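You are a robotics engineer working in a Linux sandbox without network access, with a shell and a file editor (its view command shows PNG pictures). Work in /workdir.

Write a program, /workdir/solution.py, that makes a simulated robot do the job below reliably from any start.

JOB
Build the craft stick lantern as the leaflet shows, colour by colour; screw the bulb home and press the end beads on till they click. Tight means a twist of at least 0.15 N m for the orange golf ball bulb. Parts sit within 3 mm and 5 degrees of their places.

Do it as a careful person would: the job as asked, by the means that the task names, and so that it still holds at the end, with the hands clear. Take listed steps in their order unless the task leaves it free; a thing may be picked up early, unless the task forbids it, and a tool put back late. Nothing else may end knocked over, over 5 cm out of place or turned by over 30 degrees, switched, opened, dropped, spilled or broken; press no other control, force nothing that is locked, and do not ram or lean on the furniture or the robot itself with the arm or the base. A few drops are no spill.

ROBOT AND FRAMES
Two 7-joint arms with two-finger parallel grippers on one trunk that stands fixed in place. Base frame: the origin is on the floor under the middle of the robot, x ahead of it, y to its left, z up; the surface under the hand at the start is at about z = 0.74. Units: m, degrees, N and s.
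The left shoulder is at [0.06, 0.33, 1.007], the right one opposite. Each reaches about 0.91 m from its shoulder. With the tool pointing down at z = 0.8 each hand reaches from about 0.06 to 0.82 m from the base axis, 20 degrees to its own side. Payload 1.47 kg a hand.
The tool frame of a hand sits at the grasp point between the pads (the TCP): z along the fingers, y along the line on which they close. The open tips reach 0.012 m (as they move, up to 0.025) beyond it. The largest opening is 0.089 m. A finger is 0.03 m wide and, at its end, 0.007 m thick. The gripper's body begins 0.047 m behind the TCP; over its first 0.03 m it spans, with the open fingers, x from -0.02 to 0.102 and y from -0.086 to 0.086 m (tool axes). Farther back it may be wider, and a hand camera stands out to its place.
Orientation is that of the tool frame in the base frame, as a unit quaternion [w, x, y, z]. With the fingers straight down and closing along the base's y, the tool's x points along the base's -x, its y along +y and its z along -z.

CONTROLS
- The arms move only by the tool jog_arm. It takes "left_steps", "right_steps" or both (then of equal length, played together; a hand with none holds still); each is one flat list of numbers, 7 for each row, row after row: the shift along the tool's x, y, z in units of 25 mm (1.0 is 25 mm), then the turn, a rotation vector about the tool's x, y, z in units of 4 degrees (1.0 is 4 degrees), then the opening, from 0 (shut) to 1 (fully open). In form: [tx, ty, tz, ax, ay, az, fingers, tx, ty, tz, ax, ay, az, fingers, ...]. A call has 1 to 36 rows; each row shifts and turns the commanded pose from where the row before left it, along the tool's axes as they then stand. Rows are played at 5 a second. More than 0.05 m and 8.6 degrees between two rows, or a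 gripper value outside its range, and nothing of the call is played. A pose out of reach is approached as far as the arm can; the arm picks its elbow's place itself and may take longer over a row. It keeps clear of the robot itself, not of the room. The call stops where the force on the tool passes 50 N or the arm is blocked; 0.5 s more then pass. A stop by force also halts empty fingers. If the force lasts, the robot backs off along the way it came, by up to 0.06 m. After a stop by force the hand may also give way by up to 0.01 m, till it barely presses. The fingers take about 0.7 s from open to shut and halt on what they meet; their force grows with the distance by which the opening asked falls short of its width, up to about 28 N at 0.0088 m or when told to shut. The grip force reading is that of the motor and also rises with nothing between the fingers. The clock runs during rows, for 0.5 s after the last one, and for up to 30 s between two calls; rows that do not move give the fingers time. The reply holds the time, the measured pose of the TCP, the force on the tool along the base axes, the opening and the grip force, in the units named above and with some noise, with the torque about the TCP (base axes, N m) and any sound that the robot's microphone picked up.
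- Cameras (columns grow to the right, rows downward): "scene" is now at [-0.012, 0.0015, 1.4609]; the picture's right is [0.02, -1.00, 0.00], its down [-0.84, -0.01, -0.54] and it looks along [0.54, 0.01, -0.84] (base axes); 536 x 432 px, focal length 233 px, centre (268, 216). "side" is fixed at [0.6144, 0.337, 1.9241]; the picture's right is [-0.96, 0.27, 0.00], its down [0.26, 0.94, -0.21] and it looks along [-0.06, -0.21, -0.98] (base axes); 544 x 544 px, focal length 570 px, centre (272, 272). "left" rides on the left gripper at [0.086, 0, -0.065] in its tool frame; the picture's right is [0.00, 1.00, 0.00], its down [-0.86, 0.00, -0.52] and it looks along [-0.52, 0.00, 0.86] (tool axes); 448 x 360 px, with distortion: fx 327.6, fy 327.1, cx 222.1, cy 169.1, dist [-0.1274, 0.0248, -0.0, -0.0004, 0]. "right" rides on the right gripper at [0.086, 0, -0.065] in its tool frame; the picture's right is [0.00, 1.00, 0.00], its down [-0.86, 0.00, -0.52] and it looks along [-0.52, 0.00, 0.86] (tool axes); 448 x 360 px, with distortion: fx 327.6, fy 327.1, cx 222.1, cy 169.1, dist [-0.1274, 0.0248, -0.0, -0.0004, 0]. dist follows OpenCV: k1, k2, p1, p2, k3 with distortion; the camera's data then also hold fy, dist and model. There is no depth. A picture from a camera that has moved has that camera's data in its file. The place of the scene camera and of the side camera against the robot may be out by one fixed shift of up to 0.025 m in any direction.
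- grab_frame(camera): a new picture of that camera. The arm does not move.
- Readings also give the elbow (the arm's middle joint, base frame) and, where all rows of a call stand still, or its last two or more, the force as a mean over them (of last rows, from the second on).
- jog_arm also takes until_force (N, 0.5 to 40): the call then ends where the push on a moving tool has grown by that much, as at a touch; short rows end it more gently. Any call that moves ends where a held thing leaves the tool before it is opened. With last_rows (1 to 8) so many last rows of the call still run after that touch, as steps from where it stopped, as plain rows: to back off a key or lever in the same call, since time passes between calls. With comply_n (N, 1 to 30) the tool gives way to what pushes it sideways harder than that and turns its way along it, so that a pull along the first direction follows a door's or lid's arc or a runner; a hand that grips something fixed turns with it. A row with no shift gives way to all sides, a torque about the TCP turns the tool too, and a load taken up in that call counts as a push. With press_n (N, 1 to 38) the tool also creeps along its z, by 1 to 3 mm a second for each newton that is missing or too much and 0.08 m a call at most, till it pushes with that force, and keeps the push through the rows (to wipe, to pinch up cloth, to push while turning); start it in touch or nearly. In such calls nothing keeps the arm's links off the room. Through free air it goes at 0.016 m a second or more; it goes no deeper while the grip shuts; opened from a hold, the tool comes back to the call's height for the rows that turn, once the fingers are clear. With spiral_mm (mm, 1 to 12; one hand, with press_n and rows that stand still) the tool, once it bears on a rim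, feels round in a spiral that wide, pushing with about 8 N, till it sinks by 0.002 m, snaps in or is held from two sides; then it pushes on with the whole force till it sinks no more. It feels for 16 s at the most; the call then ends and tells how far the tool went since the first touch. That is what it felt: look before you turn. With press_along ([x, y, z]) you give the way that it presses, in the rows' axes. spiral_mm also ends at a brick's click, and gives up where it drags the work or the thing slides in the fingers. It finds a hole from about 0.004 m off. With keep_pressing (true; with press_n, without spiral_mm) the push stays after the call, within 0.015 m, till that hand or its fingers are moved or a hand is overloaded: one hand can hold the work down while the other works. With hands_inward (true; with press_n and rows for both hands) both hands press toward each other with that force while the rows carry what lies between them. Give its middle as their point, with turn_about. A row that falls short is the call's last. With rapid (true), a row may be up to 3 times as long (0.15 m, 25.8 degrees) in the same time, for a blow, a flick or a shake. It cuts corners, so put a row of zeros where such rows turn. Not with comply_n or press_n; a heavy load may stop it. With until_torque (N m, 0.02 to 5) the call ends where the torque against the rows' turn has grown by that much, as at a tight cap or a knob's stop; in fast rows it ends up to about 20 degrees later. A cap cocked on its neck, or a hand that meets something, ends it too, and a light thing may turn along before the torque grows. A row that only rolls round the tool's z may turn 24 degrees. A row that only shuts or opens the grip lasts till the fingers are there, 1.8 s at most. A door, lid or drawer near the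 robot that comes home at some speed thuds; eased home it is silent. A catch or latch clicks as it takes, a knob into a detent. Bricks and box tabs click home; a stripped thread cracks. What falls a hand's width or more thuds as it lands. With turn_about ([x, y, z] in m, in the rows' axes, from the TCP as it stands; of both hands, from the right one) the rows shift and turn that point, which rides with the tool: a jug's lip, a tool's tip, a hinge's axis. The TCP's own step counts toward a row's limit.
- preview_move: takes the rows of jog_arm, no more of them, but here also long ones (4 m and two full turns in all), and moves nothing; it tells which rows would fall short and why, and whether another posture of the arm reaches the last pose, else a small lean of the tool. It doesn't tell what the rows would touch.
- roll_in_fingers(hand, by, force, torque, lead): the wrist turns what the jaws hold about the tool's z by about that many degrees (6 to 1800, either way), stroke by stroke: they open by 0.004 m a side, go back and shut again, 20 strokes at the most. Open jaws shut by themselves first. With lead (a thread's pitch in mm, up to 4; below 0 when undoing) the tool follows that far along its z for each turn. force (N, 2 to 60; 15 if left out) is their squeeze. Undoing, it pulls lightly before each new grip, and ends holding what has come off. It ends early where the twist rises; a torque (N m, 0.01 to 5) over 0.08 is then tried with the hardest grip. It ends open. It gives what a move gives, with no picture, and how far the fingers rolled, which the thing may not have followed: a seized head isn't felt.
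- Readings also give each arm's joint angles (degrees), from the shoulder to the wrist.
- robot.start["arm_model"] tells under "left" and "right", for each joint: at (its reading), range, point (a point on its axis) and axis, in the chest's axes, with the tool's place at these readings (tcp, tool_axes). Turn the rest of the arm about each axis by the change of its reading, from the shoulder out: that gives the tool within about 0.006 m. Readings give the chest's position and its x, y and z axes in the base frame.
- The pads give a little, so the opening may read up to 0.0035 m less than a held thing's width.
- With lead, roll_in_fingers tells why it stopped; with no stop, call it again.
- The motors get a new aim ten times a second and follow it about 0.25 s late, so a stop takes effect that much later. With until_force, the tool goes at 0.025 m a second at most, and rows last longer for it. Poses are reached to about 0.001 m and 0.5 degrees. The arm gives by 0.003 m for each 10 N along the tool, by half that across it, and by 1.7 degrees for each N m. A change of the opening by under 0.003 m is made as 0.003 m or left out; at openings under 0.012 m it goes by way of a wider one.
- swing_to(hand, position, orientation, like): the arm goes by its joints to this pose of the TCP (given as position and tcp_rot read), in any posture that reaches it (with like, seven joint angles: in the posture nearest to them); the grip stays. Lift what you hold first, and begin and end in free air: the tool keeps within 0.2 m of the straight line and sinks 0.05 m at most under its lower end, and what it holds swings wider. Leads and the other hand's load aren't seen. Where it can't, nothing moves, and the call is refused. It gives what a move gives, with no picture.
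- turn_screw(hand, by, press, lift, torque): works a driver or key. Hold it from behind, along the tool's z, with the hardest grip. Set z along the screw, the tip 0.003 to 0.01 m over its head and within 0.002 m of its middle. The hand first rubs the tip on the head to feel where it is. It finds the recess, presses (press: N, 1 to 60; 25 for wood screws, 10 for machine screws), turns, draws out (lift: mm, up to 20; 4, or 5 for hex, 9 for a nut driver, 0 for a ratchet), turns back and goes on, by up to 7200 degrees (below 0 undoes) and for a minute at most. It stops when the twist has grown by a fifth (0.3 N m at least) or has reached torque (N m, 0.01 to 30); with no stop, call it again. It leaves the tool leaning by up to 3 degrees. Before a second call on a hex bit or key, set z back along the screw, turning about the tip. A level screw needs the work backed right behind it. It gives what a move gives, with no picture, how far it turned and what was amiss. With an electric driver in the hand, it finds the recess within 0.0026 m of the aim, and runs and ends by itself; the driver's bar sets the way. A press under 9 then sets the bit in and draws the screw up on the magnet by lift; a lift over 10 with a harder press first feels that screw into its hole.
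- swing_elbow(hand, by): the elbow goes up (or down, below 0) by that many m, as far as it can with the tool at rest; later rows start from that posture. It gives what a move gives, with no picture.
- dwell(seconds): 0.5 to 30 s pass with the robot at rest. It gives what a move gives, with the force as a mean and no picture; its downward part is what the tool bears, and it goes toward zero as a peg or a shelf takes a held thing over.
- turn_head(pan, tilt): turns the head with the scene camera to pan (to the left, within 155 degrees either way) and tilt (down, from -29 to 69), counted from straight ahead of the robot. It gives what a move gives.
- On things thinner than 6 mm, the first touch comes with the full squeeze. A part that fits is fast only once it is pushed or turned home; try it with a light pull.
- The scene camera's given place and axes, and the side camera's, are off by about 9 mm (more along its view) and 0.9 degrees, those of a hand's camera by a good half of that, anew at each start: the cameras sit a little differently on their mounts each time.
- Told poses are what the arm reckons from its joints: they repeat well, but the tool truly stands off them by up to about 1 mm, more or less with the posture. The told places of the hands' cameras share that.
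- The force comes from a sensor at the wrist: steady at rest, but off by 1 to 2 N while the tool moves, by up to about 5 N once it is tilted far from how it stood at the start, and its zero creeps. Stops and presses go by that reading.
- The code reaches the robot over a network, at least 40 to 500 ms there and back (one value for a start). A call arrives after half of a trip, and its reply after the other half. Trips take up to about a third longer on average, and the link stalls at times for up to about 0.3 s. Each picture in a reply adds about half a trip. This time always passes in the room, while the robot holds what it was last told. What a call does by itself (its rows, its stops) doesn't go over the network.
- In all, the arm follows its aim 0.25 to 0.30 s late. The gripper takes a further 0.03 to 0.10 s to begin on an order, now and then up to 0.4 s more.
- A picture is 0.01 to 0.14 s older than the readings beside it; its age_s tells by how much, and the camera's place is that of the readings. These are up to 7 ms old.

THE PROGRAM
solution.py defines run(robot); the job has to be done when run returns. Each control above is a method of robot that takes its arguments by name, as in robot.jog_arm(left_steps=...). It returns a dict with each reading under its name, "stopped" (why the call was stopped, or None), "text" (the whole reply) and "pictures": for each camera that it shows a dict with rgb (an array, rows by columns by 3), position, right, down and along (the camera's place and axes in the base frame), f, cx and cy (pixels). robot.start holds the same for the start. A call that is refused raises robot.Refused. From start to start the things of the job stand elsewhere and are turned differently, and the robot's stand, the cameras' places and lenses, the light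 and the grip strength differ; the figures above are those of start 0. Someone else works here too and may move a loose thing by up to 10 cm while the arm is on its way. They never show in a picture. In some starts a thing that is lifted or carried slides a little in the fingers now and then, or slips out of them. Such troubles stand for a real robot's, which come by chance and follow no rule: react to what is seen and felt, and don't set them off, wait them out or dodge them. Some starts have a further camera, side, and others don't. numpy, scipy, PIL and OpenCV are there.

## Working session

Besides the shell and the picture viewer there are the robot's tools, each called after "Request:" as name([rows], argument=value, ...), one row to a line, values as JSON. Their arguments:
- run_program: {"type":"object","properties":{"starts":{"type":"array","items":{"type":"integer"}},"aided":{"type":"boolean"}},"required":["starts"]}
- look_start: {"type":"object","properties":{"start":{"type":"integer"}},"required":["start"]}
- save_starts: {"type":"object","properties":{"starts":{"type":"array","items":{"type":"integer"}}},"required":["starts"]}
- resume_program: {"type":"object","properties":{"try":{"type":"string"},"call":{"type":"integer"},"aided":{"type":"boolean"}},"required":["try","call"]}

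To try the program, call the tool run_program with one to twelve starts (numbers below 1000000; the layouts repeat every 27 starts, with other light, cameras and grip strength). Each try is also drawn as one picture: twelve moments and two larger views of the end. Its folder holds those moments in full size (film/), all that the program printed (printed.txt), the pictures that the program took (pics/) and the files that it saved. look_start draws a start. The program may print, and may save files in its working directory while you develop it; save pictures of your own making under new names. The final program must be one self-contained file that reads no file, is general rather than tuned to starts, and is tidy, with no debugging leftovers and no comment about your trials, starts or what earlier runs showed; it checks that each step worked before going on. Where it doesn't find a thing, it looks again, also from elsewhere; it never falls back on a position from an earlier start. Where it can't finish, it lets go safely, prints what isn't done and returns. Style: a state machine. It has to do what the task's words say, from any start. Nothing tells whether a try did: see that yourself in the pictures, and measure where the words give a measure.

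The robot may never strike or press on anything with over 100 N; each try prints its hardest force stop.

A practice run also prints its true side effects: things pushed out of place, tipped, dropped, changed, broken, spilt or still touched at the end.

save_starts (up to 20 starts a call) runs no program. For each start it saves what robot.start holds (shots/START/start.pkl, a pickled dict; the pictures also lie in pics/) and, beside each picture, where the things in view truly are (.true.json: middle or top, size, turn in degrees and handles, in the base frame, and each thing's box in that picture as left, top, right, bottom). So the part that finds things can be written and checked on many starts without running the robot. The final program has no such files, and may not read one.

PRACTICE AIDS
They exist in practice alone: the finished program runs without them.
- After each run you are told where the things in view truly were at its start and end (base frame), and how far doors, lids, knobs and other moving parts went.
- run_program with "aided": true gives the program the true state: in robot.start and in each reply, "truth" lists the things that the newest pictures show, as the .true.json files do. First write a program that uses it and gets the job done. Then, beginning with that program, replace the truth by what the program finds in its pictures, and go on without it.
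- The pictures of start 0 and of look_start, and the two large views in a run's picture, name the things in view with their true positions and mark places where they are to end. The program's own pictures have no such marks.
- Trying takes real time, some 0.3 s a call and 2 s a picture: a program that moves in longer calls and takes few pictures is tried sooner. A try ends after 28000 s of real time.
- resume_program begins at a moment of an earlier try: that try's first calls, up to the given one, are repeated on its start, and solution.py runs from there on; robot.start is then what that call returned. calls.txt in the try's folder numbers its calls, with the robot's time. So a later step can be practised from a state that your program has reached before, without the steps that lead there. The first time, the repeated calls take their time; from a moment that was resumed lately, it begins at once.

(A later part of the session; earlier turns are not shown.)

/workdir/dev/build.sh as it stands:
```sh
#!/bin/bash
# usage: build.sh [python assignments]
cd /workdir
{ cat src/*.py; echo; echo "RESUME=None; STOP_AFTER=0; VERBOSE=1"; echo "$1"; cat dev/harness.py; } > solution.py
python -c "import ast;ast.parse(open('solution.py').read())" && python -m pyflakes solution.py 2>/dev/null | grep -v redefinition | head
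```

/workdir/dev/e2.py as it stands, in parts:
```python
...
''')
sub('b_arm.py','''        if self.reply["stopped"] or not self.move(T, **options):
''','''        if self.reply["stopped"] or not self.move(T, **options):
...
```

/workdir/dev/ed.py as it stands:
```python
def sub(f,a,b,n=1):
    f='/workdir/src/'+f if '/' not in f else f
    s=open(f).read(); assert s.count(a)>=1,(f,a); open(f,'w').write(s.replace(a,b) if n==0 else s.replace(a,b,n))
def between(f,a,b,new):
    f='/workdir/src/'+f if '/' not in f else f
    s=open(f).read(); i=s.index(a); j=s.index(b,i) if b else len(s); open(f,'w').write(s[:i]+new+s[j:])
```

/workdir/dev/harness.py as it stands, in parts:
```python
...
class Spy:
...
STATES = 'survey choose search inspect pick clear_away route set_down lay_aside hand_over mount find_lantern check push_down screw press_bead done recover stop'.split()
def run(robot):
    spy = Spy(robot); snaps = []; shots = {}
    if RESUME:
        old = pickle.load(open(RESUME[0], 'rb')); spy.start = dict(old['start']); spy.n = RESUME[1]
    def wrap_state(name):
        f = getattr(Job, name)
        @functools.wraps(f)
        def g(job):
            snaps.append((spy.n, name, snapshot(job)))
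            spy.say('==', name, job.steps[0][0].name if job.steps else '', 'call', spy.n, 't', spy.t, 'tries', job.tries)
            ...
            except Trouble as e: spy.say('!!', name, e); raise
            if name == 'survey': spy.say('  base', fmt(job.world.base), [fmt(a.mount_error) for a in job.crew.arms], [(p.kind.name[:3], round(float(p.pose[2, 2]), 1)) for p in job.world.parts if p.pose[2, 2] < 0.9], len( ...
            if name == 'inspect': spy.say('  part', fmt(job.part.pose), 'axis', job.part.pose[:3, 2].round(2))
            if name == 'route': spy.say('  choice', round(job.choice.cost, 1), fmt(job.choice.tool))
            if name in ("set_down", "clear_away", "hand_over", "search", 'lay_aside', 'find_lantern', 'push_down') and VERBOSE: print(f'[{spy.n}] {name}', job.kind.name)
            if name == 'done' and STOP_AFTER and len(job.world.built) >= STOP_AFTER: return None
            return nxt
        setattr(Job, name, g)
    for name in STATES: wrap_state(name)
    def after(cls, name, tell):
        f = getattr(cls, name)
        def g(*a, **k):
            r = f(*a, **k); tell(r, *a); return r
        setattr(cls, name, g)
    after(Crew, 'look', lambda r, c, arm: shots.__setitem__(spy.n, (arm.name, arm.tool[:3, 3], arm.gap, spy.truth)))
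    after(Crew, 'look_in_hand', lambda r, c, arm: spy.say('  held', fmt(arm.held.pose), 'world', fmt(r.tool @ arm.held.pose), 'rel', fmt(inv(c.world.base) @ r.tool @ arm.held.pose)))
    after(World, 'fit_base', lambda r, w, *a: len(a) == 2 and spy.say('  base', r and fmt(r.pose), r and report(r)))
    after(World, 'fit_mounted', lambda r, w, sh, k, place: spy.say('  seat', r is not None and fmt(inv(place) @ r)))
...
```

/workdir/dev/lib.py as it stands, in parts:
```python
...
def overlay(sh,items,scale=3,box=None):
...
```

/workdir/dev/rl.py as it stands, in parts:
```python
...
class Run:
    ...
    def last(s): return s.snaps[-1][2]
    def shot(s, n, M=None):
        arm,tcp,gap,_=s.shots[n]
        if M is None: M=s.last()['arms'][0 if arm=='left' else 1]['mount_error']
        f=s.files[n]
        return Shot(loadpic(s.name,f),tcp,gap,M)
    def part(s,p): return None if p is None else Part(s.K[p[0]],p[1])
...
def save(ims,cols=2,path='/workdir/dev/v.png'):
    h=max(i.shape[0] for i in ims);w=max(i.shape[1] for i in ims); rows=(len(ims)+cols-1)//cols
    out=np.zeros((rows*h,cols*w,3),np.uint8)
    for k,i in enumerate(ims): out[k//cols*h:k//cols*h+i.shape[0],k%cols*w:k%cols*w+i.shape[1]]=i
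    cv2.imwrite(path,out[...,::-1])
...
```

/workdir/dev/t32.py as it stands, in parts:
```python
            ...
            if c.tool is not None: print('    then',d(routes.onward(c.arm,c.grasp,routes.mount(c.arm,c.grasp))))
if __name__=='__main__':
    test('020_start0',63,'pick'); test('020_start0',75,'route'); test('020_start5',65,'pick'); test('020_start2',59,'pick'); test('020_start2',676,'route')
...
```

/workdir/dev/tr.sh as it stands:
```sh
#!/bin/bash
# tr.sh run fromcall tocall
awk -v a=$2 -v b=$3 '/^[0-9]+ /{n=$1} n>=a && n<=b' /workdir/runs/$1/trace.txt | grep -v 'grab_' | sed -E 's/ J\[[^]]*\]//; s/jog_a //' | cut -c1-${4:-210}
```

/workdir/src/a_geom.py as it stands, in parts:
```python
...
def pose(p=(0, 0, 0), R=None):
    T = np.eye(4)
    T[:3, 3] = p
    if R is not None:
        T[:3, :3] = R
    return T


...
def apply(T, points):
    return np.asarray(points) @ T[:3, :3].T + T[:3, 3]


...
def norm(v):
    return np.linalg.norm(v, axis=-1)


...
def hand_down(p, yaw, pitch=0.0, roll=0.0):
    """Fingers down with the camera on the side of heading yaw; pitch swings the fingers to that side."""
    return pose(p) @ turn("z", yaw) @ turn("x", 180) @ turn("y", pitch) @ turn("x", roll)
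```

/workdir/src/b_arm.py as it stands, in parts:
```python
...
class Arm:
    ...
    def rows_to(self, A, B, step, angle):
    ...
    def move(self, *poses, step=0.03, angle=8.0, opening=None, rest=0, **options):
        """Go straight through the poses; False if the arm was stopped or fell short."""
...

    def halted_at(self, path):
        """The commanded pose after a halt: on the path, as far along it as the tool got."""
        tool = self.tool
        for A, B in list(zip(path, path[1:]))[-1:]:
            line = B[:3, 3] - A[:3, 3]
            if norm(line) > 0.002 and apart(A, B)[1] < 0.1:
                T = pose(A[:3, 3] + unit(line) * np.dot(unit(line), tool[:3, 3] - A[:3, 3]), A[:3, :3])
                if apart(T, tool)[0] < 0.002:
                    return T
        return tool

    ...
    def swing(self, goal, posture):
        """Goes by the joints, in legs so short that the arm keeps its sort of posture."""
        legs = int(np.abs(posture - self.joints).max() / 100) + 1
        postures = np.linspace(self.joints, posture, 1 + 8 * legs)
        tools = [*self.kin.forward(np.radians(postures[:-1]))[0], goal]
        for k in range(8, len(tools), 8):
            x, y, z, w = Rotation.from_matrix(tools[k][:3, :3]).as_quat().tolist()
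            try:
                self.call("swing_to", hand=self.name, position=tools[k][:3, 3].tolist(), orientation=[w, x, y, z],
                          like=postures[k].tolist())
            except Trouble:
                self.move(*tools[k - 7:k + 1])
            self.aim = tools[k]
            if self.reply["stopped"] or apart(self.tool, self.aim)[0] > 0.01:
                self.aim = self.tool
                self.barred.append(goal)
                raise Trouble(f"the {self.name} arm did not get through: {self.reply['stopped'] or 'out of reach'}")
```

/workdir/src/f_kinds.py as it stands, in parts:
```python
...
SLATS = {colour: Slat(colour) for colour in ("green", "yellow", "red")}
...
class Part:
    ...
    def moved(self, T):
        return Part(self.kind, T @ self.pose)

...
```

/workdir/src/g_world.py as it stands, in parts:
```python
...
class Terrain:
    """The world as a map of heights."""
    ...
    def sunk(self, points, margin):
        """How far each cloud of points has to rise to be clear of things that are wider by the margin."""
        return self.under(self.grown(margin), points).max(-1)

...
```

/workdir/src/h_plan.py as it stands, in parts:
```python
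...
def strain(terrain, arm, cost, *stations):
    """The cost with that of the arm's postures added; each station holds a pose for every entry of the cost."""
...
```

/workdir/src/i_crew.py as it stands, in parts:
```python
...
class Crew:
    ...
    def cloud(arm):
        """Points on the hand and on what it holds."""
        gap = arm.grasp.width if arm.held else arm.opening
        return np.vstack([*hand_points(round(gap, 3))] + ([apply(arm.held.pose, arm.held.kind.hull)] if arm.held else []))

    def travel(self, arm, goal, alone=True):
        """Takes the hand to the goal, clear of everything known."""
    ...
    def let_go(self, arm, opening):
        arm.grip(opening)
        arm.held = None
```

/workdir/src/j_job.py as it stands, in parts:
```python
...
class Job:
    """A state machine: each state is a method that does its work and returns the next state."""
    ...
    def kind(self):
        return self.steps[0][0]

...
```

View /workdir/dev/v.png

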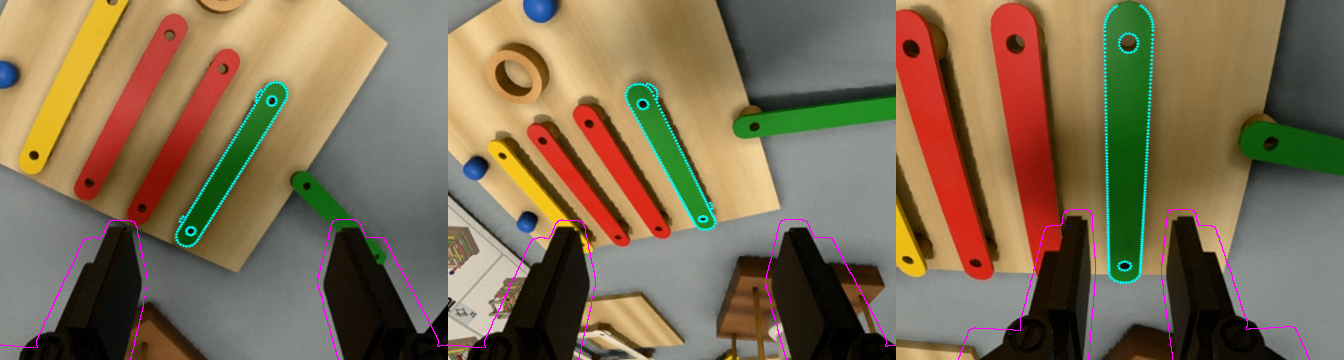

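```bash
cd /workdir/dev && python - <<'EOF'
from ed import *
sub('b_arm.py','''            except Trouble:
                self.move(*tools[k - 7:k + 1])
''','''            except Trouble:
                if self.can_follow(tools[k - 7:k + 1]):
                    self.move(*tools[k - 7:k + 1])
''')
sub('b_arm.py','''    def halted_at(self''','''    def can_follow(self, poses):
        steps = [float(v) for A, B in zip([self.aim, *poses], poses) for v in self.rows_to(A, B, 1, 180)[0]]
        return "fall short" not in self.robot.preview_move(**{self.name + "_steps": steps})["text"]

    def halted_at(self''')
H='/workdir/dev/harness.py'
sub(H,"    for name in STATES: wrap_state(name)\n","""    if TORTURE: torture(spy)
    for name in STATES: wrap_state(name)
""")
sub(H,"def run(robot):\n    spy","""def torture(spy):
    what, n = TORTURE; left = [n]; rng = np.random.default_rng(int(abs(spy.start['right_position'][0] * 1e4 + spy.start['pictures']['scene']['position'][0] * 1e6)) + n)
    survey, choose, mount = Job.survey, Job.choose, Job.mount; last = [None]
    def survey2(job):
        nxt = survey(job); w = what if isinstance(what, str) else what[rng.integers(len(what))]
        odd = [p for p in job.world.parts if isinstance(p.kind, Slat) and p.pose[2, 2] < 0.9]
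        if w == 'slat': job.steps = [(odd[0].kind if odd else list(SLATS.values())[rng.integers(3)], job.steps[1][1][:1])]
        else: job.steps = [s for s in job.steps if s[0].name == w]
        print('torture', job.kind.name)
        return nxt
    def choose2(job):
        parts = [p for p in job.world.parts if job.steps and p.kind is job.kind]
        if not parts: return choose(job)
        job.part = min(parts, key=lambda p: p.pose[2, 2] if last[0] is None else norm(p.middle - last[0]))
        return job.inspect
    def mount2(job):
        if not left[0]: return mount(job) if isinstance(job.kind, Slat) else job.stop
        left[0] -= 1; arm = job.arm; t = Terrain(job.world); b = job.world.base[:3, 3]
        for _ in range(500):
            p = np.array([rng.uniform(0.42, 0.74), b[1] + rng.uniform(-0.33, 0.38), rng.uniform(0.82, 0.87)])
            T = hand_down(p, rng.uniform(0, 360), rng.uniform(0, 35), rng.uniform(-50, 50))
            if (norm((p - b)[:2]) > 0.19 or NEAR) and t.sunk(apply(T, job.crew.cloud(arm)), 0.025) < -0.02 and strain(t, arm, [0], T[None])[0] < 2: break
        job.crew.travel(arm, T); job.part = arm.held.moved(arm.tool); last[0] = job.part.middle
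        job.crew.let_go(arm, 0.07); job.tries = 0; job.failed = []; job.routes = None
        print(f'[{spy.n}] drop', last[0].round(2))
        return job.recover
    for name, f in (('survey', survey2), ('choose', choose2), ('mount', mount2)): f.__name__ = name; setattr(Job, name, f)
def run(robot):
    spy""")
sub('/workdir/dev/build.sh','STOP_AFTER=0;','STOP_AFTER=0; TORTURE=None; NEAR=False;')
EOF
cd .. && dev/build.sh "TORTURE=('slat',7)"
```

```text
(no output)
```

Request:
run_program(starts=[5,7,10,13])

```text
start 5: the program ran to its end; ended at 994 s after 636 calls; force stops 0; side effects: none; picture: runs/022_start5/film.png
truly, at the start (base frame, m): lantern base middle [0.496, 0.045, 0.813], turned 176.0 degrees; green slat middle [0.496, 0.229, 0.748], turned 145.0 degrees; green slat middle [0.48, -0.258, 0.752], turned 118.0 degrees; yellow slat middle [0.504, 0.419, 0.752], turned 98.0 degrees; yellow slat middle [0.787, 0.31, 0.748], turned 89.0 degrees; red slat middle [0.642, -0.24, 0.756], turned -90.0 degrees; red slat middle [0.642, 0.377, 0.756], turned -90.0 degrees; green slat middle [0.555, -0.24, 0.756], turned -90.0 degrees; green slat middle [0.556, 0.378, 0.756], turned -90.0 degrees; yellow slat middle [0.658, 0.227, 0.752], turned 136.0 degrees; yellow slat middle [0.685, -0.24, 0.756], turned -90.0 degrees; red slat middle [0.685, 0.377, 0.756], turned -90.0 degrees; red slat middle [0.598, -0.24, 0.756], turned -90.0 degrees; handle frame middle [0.839, 0.068, 0.769], turned 53.0 degrees; orange golf ball bulb middle [0.704, -0.411, 0.759], turned -99.0 degrees; blue end bead middle [0.746, -0.181, 0.757], turned -118.0 degrees
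truly, at the end (base frame, m): lantern base middle [0.496, 0.045, 0.813], turned 176.0 degrees; green slat middle [0.496, 0.229, 0.748], turned 145.0 degrees; green slat middle [0.478, -0.258, 0.752], turned 118.0 degrees; yellow slat middle [0.436, 0.049, 0.776], turned -94.0 degrees; yellow slat middle [0.575, -0.263, 0.757], turned 91.0 degrees; red slat middle [0.642, -0.24, 0.756], turned -90.0 degrees; red slat middle [0.645, 0.377, 0.756], turned -87.0 degrees; green slat middle [0.555, -0.24, 0.756], turned -90.0 degrees; green slat middle [0.556, 0.377, 0.756], turned -90.0 degrees; yellow slat middle [0.573, -0.295, 0.773], turned -171.0 degrees; yellow slat middle [0.703, -0.163, 0.756], turned -87.0 degrees; red slat middle [0.685, 0.377, 0.756], turned -90.0 degrees; red slat middle [0.6, -0.24, 0.756], turned -89.0 degrees; handle frame middle [0.839, 0.068, 0.769], turned 53.0 degrees; orange golf ball bulb middle [0.704, -0.411, 0.759], turned -99.0 degrees; blue end bead middle [0.746, -0.181, 0.757], turned -118.0 degrees
torture yellow slat
[95] hand_over yellow slat
[98] drop [ 0.52 -0.26  0.83]
[123] set_down yellow slat
[144] drop [ 0.57 -0.26  0.83]
[149] search yellow slat
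[183] drop [ 0.53 -0.27  0.86]
[209] set_down yellow slat
pick: the fingers meet something beside the yellow slat
[255] search yellow slat
clear_away: there is no way to take the yellow slat
[278] search yellow slat
[308] drop [0.57 0.29 0.83]
[322] search yellow slat
pick: the yellow slat is not where it was
[340] search yellow slat
inspect: the pictures of the yellow slat do not agree
[358] search yellow slat
inspect: the pictures of the yellow slat do not agree
[378] search yellow slat
inspect: the pictures of the yellow slat do not agree
[401] search yellow slat
[444] hand_over yellow slat
[449] drop [ 0.73 -0.25  0.82]
[454] search yellow slat
[475] drop [ 0.55 -0.29  0.84]
[489] search yellow slat
[548] hand_over yellow slat
[553] drop [ 0.7  -0.16  0.83]
[567] search yellow slat
inspect: the pictures of the yellow slat do not agree
inspect: the pictures of the yellow slat do not agree
The lantern is built.
calls 636 time 994.5 built 1

start 7: the program ran to its end; ended at 381 s after 229 calls; force stops 0; side effects: none; picture: runs/022_start7/film.png
truly, at the start (base frame, m): lantern base middle [0.519, -0.136, 0.813], turned -174.0 degrees; green slat middle [0.601, 0.253, 0.756], turned -92.0 degrees; green slat middle [0.353, -0.317, 0.748], turned 56.0 degrees; yellow slat middle [0.504, 0.288, 0.756], turned 93.0 degrees; yellow slat middle [0.654, 0.066, 0.748], turned -179.0 degrees; red slat middle [0.642, -0.358, 0.756], turned -92.0 degrees; red slat middle [0.644, 0.252, 0.756], turned -92.0 degrees; green slat middle [0.556, -0.356, 0.756], turned -92.0 degrees; green slat middle [0.558, 0.254, 0.756], turned -92.0 degrees; yellow slat middle [0.513, 0.115, 0.752], turned 82.0 degrees; yellow slat middle [0.686, -0.359,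 0.756], turned -92.0 degrees; red slat middle [0.758, 0.229, 0.752], turned -94.0 degrees; red slat middle [0.599, -0.357, 0.756], turned -92.0 degrees; handle frame middle [0.731, -0.058, 0.773], turned 2.0 degrees; orange golf ball bulb middle [0.584, -0.472, 0.767], turned 97.0 degrees; blue end bead middle [0.752, -0.288, 0.757], turned -94.0 degrees
truly, at the end (base frame, m): 
torture yellow slat
[73] drop [0.69 0.09 0.83]
[97] clear_away yellow slat
[102] lay_aside yellow slat
[106] search yellow slat
hand_over: there is no clear way for the left arm
hand_over: there is no clear way for the left arm
hand_over: there is no clear way for the left arm
hand_over: there is no clear way for the left arm
hand_over: there is no clear way for the left arm
hand_over: there is no clear way for the left arm
hand_over: there is no clear way for the left arm
hand_over: there is no clear way for the left arm
hand_over: there is no clear way for the left arm
hand_over: there is no clear way for the left arm
hand_over: there is no clear way for the left arm
hand_over: there is no clear way for the left arm
Not done: 1 x yellow slat.
[227] lay_aside yellow slat
calls 229 time 381.2 built 0

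start 10: the program ran to its end; ended at 618 s after 408 calls; force stops 0; side effects: none; picture: runs/022_start10/film.png
truly, at the start (base frame, m): lantern base middle [0.534, 0.007, 0.813], turned 13.0 degrees; green slat middle [0.599, 0.345, 0.756], turned -96.0 degrees; green slat middle [0.352, -0.258, 0.748], turned 11.0 degrees; yellow slat middle [0.513, 0.354, 0.756], turned -96.0 degrees; yellow slat middle [0.728, 0.332, 0.756], turned -96.0 degrees; red slat middle [0.642, -0.24, 0.756], turned -90.0 degrees; red slat middle [0.557, 0.2, 0.752], turned 28.0 degrees; green slat middle [0.555, -0.24, 0.756], turned -90.0 degrees; green slat middle [0.556, 0.35, 0.756], turned -96.0 degrees; yellow slat middle [0.742, 0.199, 0.752], turned 154.0 degrees; yellow slat middle [0.685, -0.24, 0.756], turned -90.0 degrees; red slat middle [0.685, 0.337, 0.756], turned -96.0 degrees; red slat middle [0.598, -0.24, 0.756], turned -90.0 degrees; handle frame middle [0.765, 0.04, 0.773], turned 68.0 degrees; orange golf ball bulb middle [0.63, -0.35, 0.785], turned 90.0 degrees; blue end bead middle [0.728, -0.185, 0.757], turned 90.0 degrees
truly, at the end (base frame, m): lantern base middle [0.534, 0.007, 0.813], turned 13.0 degrees; green slat middle [0.598, 0.346, 0.756], turned -97.0 degrees; green slat middle [0.35, -0.256, 0.748], turned 13.0 degrees; yellow slat middle [0.513, 0.354, 0.756], turned -96.0 degrees; yellow slat middle [0.604, -0.223, 0.764], turned -176.0 degrees; red slat middle [0.642, -0.24, 0.756], turned -90.0 degrees; red slat middle [0.557, 0.199, 0.752], turned 30.0 degrees; green slat middle [0.555, -0.24, 0.756], turned -90.0 degrees; green slat middle [0.556, 0.35, 0.756], turned -96.0 degrees; yellow slat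 middle [0.675, 0.255, 0.756], turned 135.0 degrees; yellow slat middle [0.521, 0.065, 0.776], turned -168.0 degrees; red slat middle [0.685, 0.338, 0.756], turned -95.0 degrees; red slat middle [0.598, -0.24, 0.756], turned -90.0 degrees; handle frame middle [0.765, 0.04, 0.773], turned 68.0 degrees; orange golf ball bulb middle [0.63, -0.35, 0.785], turned 90.0 degrees; blue end bead middle [0.728, -0.185, 0.757], turned 90.0 degrees
torture yellow slat
[77] drop [0.64 0.25 0.83]
[82] search yellow slat
[120] drop [0.64 0.27 0.84]
[134] search yellow slat
[156] drop [0.66 0.32 0.85]
[170] search yellow slat
[192] drop [ 0.61 -0.21  0.82]
[206] search yellow slat
[234] drop [ 0.45 -0.28  0.81]
[248] search yellow slat
pick: the fingers meet something beside the yellow slat
[279] search yellow slat
[301] set_down yellow slat
[323] drop [0.62 0.4  0.83]
[337] search yellow slat
[358] drop [0.67 0.19 0.83]
[372] search yellow slat
The lantern is built.
calls 408 time 617.8 built 1

start 13: the program ran to its end; ended at 716 s after 460 calls; force stops 0; side effects: none; picture: runs/022_start13/film.png
truly, at the start (base frame, m): lantern base middle [0.498, 0.098, 0.813], turned 27.0 degrees; green slat middle [0.602, 0.463, 0.756], turned -87.0 degrees; green slat middle [0.504, -0.189, 0.756], turned 76.0 degrees; yellow slat middle [0.516, 0.458, 0.756], turned -87.0 degrees; yellow slat middle [0.747, 0.419, 0.756], turned 106.0 degrees; red slat middle [0.642, -0.14, 0.756], turned -90.0 degrees; red slat middle [0.645, 0.465, 0.756], turned -87.0 degrees; green slat middle [0.555, -0.14, 0.756], turned -90.0 degrees; green slat middle [0.559, 0.46, 0.756], turned -87.0 degrees; yellow slat middle [0.495, 0.308, 0.748], turned -31.0 degrees;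 yellow slat middle [0.685, -0.14, 0.756], turned -90.0 degrees; red slat middle [0.689, 0.468, 0.756], turned -87.0 degrees; red slat middle [0.598, -0.14, 0.756], turned -90.0 degrees; handle frame middle [0.787, 0.198, 0.769], turned -67.0 degrees; orange golf ball bulb middle [0.582, -0.272, 0.767], turned 55.0 degrees; blue end bead middle [0.728, -0.085, 0.757], turned 90.0 degrees
truly, at the end (base frame, m): lantern base middle [0.498, 0.098, 0.813], turned 27.0 degrees; green slat middle [0.602, 0.463, 0.756], turned -87.0 degrees; green slat middle [0.666, -0.12, 0.756], turned 92.0 degrees; yellow slat middle [0.517, 0.458, 0.756], turned -87.0 degrees; yellow slat middle [0.747, 0.419, 0.756], turned 106.0 degrees; red slat middle [0.642, -0.14, 0.756], turned -90.0 degrees; red slat middle [0.645, 0.465, 0.756], turned -87.0 degrees; green slat middle [0.555, -0.14, 0.756], turned -90.0 degrees; green slat middle [0.559, 0.46, 0.756], turned -87.0 degrees; yellow slat middle [0.495, 0.308, 0.748], turned -31.0 degrees; yellow slat middle [0.687, -0.14, 0.756], turned -89.0 degrees; red slat middle [0.689, 0.468, 0.756], turned -87.0 degrees; red slat middle [0.34, 0.222, 0.748], turned -150.0 degrees; handle frame middle [0.787, 0.198, 0.769], turned -67.0 degrees; orange golf ball bulb middle [0.574, -0.265, 0.767], turned 121.0 degrees; blue end bead middle [0.728, -0.085, 0.757], turned 90.0 degrees
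torture green slat
[74] drop [0.7  0.22 0.85]
[88] search green slat
[113] set_down green slat
[138] drop [0.48 0.41 0.83]
[161] drop [ 0.5  -0.23  0.84]
[185] drop [0.67 0.25 0.84]
[229] hand_over green slat
[231] drop [ 0.63 -0.03  0.85]
[277] hand_over green slat
[279] drop [ 0.69 -0.2   0.83]
[301] drop [ 0.67 -0.12  0.84]
pick: the fingers meet something beside the green slat
pick: the fingers meet something beside the green slat
clear_away: the fingers meet something beside the green slat
clear_away: the fingers meet something beside the green slat
[375] clear_away green slat
[381] clear_away green slat
[402] clear_away green slat
[409] lay_aside green slat
[414] search green slat
[420] clear_away green slat
[426] clear_away green slat
[442] clear_away green slat
[449] lay_aside green slat
[453] search green slat
[459] clear_away green slat
Not done: 1 x green slat.
calls 460 time 716.3 built 0
```

```bash
cd /workdir; dev/tr.sh 022_start7 192 212 170 | grep -E '==|!!|choice|held|pickplan|swing' | head -24; dev/tr.sh 022_start13 301 460 150 | grep -E '== (pick|clear|lay)|!!|part|pickplan|STOP' | sed -E 's/T\[[^]]*\]//; s/F\[[^]]*\]//' | cut -c1-125
```

```text
  held [59.1 -0.1 17. ] ypr [-0.1  0.7  0.8] world [ 519.4   17.  1038.4] ypr [ -0.7   0.  -94.3] rel [ 18.5 150.9 298.8] ypr [ -7.4   0.1 -94.1]
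!! hand_over there is no clear way for the left arm
== recover yellow slat call 192 t 314.3 tries 10.5
  held [58.7 -0.2 17.1] ypr [-0.   0.9  0.8] world [ 518.9   17.1 1038.4] ypr [ -1.    0.  -94.3] rel [ 18.1 151.  298.8] ypr [ -7.6   0.1 -94.1]
== route yellow slat call 196 t 319.4 tries 10.5
  choice 9.1 [ 459.4   52.9 1103.7] ypr [  91.    84.1 -179.8]
== hand_over yellow slat call 196 t 319.4 tries 10.5
197 swing  t=323.2 r p[0.4599, -0.0, 1.0398] z[ 0.    1.   -0.09] F[0.1, -0.4, -0.7] T[0.07, 0.05, 0.04] g 0.0147
  held [62.1 -0.2 16.2] ypr [-0.1  1.3  0.9] world [ 460.    21.6 1100.4] ypr [  86.3  -86.3 -175.5] rel [-39.9 162.1 360.9] ypr [  78.9  -86.4 -174.8]
!! hand_over there is no clear way for the left arm
== recover yellow slat call 199 t 324.0 tries 11.5
  held [62.7 -0.2 16.1] ypr [-0.1  0.8  0.8] world [ 460.1   21.6 1101. ] ypr [  87.   -85.9 -176.3] rel [-39.8 162.1 361.5] ypr [  79.7  -86.  -175.7]
== route yellow slat call 203 t 329.1 tries 11.5
  choice 9.3 [ 405.7   46.2 1035.2] ypr [170.9   1.  -84.3]
== hand_over yellow slat call 203 t 329.1 tries 11.5
204 swing  t=332.8 r p[0.4601, -0.0, 1.0401] z[ 0.    1.   -0.09] F[-0.2, -0.2, -0.3] T[0.01, 0.05, 0.0] g 0.0147
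205 swing  t=335.4 r p[0.4595, -0.0002, 1.0396] z[-0.    1.   -0.09] F[-0.4, -0.2, -0.8] T[0.07, 0.04, -0.02] g 0.0147
206 swing  t=337.9 r p[0.4598, 0.0002, 1.0401] z[ 0.    1.   -0.09] F[0.3, -0.1, -0.6] T[0.06, 0.05, 0.07] g 0.0147
  held [62.5 -0.4 16.8] ypr [-0.2  0.2  1.1] world [ 397.3   16.9 1038.3] ypr [-179.8    0.2   96.1] rel [-102.8  164.9  298.8] ypr [173.6   0.2  95.9]
!! hand_over there is no clear way for the left arm
== recover yellow slat call 208 t 338.8 tries 12.5
  held [60.9 -0.4 16.9] ypr [-0.2 -0.5  1.1] world [ 398.9   17.1 1038.2] ypr [179.6   0.3  96.1] rel [-101.2  164.9  298.7] ypr [172.9   0.3  95.9]
== route yellow slat call 212 t 343.8 tries 12.5
  choice 9.3 [436.7  26.  981.2] ypr [-176.5   62.6  -73.7]
  part [ 666.4 -120.7  748. ] ypr [92.3  0.4  0. ] axis [-0.    0.01  1.  ]
== pick green slat call 309 t 467.0 tries 0
  pickplan [ 0.666 -0.121  0.762] 31.1 right True [ 0.   -0.01 -1.  ]
315 right=8 until=4 t=476.4 r p[0.6667, -0.1264, 0.7881] z[-0. -0. -1.]   g 0.0295 STOP stopped in row 8 (right han
!! pick the fingers meet something beside the green slat
  part [ 666.1 -120.8  747.8] ypr [92.3  0.  -0. ] axis [-0.  0.  1.]
== pick green slat call 325 t 488.2 tries 1
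  pickplan [ 0.666 -0.121  0.762] 36.4 right True [ 0. -0. -1.]
331 right=8 until=4 t=498.2 r p[0.6664, -0.1267, 0.788] z[ 0. -0. -1.]   g 0.0295 STOP stopped in row 8 (right han
!! pick the fingers meet something beside the green slat
  part [ 666.4 -120.5  748. ] ypr [92.4  0.1 -0. ] axis [-0.  0.  1.]
== pick green slat call 341 t 510.7 tries 2
  pickplan [ 0.666 -0.12   0.762] 40.5 right False [ 0. -0. -1.]
== clear_away green slat call 341 t 510.7 tries 2
  pickplan [ 0.64  -0.14   0.759] inf None None False
  pickplan [ 0.686 -0.14   0.76 ] 33.0 right False [-0.17  0.03 -0.98]
  pickplan [ 0.666 -0.12   0.762] 33.1 right False [ 0. -0. -1.]
347 right=8 until=4 t=523.1 r p[0.6687, -0.1703, 0.7881] z[ 0. -0. -1.]   g 0.0295 STOP stopped in row 8 (right han
!! clear_away the fingers meet something beside the green slat
  part [ 666.3 -120.6  748.1] ypr [92.3 -0.   0. ] axis [ 0. -0.  1.]
== pick green slat call 358 t 538.4 tries 4
  pickplan [ 0.666 -0.121  0.762] 33.4 right True [-0.  0. -1.]
== clear_away green slat call 358 t 538.4 tries 4
  pickplan [ 0.64  -0.14   0.759] 37.5 right False [ 0.2   0.65 -0.73]
  pickplan [ 0.686 -0.14   0.76 ] 33.0 right False [-0.17  0.04 -0.98]
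  pickplan [ 0.666 -0.121  0.762] 32.5 right True [-0.  0. -1.]
365 right=8 until=4 t=552.7 r p[0.6657, -0.1149, 0.7879] z[ 0. -0. -1.]   g 0.0295 STOP stopped in row 8 (right han
!! clear_away the fingers meet something beside the green slat
  part [ 665.8 -120.4  748.2] ypr [92.3  0.1  0. ] axis [0. 0. 1.]
== pick green slat call 375 t 566.8 tries 6
  pickplan [ 0.666 -0.12   0.762] inf None None False
== clear_away green slat call 375 t 566.8 tries 6
  pickplan [ 0.641 -0.141  0.761] 27.9 right False [ 0.17  0.33 -0.93]
  pickplan [ 0.687 -0.14   0.763] 18.3 right False [-0.17  0.02 -0.98]
  pickplan [ 0.666 -0.12   0.762] inf None None False
  part [ 687.  -140.1  747.9] ypr [91. -0.  0.] axis [ 0. -0.  1.]
== pick green slat call 381 t 580.3 tries 7
== clear_away green slat call 381 t 580.3 tries 7
  pickplan [ 0.721 -0.227  0.757] 0.0 right True [-0. -0. -1.]
  pickplan [ 0.728 -0.141  0.756] 0.4 right True [-0.  0. -1.]
  pickplan [ 0.728 -0.085  0.756] 0.7 right True [ 0. -0. -1.]
  pickplan [ 0.687 -0.14   0.762] 30.4 right False [-0.17 -0.   -0.98]
  pickplan [ 0.666 -0.121  0.762] 32.4 right False [-0.    0.01 -1.  ]
  part [ 720.9 -226.6  748.4] ypr [0. 0. 0.] axis [ 0. -0.  1.]
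== pick green slat call 391 t 599.1 tries 8
== clear_away green slat call 391 t 599.1 tries 8
  pickplan [ 0.721 -0.227  0.757] 0.0 right True [-0. -0. -1.]
  pickplan [ 0.687 -0.14   0.762] 30.4 right False [-0.17 -0.   -0.98]
== lay_aside green slat call 402 t 614.8 tries 9
407 right=8 until=3 t=626.1 r p[0.3402, 0.0919, 0.7686] z[-0. -0. -1.]   g 0.0187 STOP stopped in row 8 (right han
  part [ 666.3 -120.5  747.9] ypr [92.2  0.1  0. ] axis [0. 0. 1.]
== pick green slat call 420 t 644.4 tries 10
  pickplan [ 0.666 -0.12   0.762] inf None None False
== clear_away green slat call 420 t 644.4 tries 10
  pickplan [ 0.642 -0.141  0.762] 24.2 right False [ 0.17  0.01 -0.98]
  pickplan [ 0.688 -0.141  0.761] 28.5 right False [-0.17  0.02 -0.98]
  pickplan [ 0.666 -0.12   0.762] inf None None False
  part [ 642.3 -140.5  748.4] ypr [89.7 -0.1  0. ] axis [ 0. -0.  1.]
== pick green slat call 426 t 655.2 tries 11
== clear_away green slat call 426 t 655.2 tries 11
  pickplan [ 0.6   -0.141  0.759] 1.5 right True [ 0.    0.13 -0.99]
  pickplan [ 0.642 -0.141  0.762] 22.5 right False [ 0.17  0.34 -0.92]
  pickplan [ 0.668 -0.12   0.761] inf None None False
  part [ 598.2 -140.3  748. ] ypr [90.7  0.1 -0. ] axis [-0.  0.  1.]
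== pick green slat call 432 t 666.6 tries 12
== clear_away green slat call 432 t 666.6 tries 12
  pickplan [ 0.555 -0.14   0.761] 0.6 right True [ 0.  0. -1.]
  pickplan [ 0.598 -0.14   0.762] 0.3 right True [ 0. -0. -1.]
  pickplan [ 0.564 -0.279  0.768] 2.4 right True [ 0.4   0.45 -0.8 ]
  pickplan [ 0.642 -0.14   0.761] 24.8 right False [ 0.17  0.16 -0.97]
== lay_aside green slat call 442 t 681.4 tries 13
447 right=21 until=3 t=694.7 r p[0.3347, 0.219, 0.7688] z[ 0.  0. -1.]   g 0.0176 STOP stopped in row 21 (right han
  part [ 666.1 -120.7  747.5] ypr [92.3  0.  -0. ] axis [-0.  0.  1.]
== pick green slat call 459 t 711.1 tries 14
  pickplan [ 0.666 -0.121  0.761] inf None None False
== clear_away green slat call 459 t 711.1 tries 14
  pickplan [ 0.64  -0.138  0.757] inf None None False
  pickplan [ 0.666 -0.121  0.761] inf None None False
  pickplan [ 0.687 -0.141  0.762] 23.7 right False [-0.17 -0.   -0.98]
```

```bash
cd /workdir/dev && cat > world_view.py <<'EOF'
from rl import *
def views(name,calls,cols=4,scale=1):
    r=Run(name); ims=[]
    for c in calls:
        n=[x for x in sorted(r.shots) if x<=c][-1]
        nxt=[s for s in r.snaps if s[0]>=n]; d=(nxt[0] if nxt else r.snaps[-1])[2]
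        parts=[r.part(p) for p in d['parts']]
        sh=r.shot(n); im=overlay(sh,[([q for q in p.kind.model],p.pose) for p in parts],scale); cv2.putText(im,str(n),(4,18),0,0.6,(255,255,255),2); ims.append(im)
    save(ims,cols)
if __name__=='__main__': views(sys.argv[1],list(map(int,sys.argv[2:])))
EOF
python world_view.py 022_start13 310 316 322 350 372 400 418 458
```

```text
(no output)
```

```bash
cd /workdir; wc -l src/*.py; ls runs bak
```

```text
    82 src/a_geom.py
   213 src/b_arm.py
   133 src/c_models.py
   230 src/d_vision.py
   140 src/e_find.py
   253 src/f_kinds.py
   188 src/g_world.py
   273 src/h_plan.py
   101 src/i_crew.py
   550 src/j_job.py
  2163 total
bak:
src0
src_018
src_020
src_020b

runs:
002_start1
004_start0
005_start0
006_start19
007_start12
007_start5
008_start1
009_start1
010_start1
011_start1
011_start3
012_start1
013_start1
014_start1
015_start1
015_start23
015_start26
015_start9
016_start1
016_start9
017_start1
017_start9
018_start1
018_start4
018_start9
019_start4
020_start0
020_start12
020_start14
020_start19
020_start2
020_start23
020_start26
020_start3
020_start5
020_start6
020_start7
020_start8
021_start0
021_start11
021_start25
021_start5
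021_start7
022_start10
022_start13
022_start5
022_start7
```

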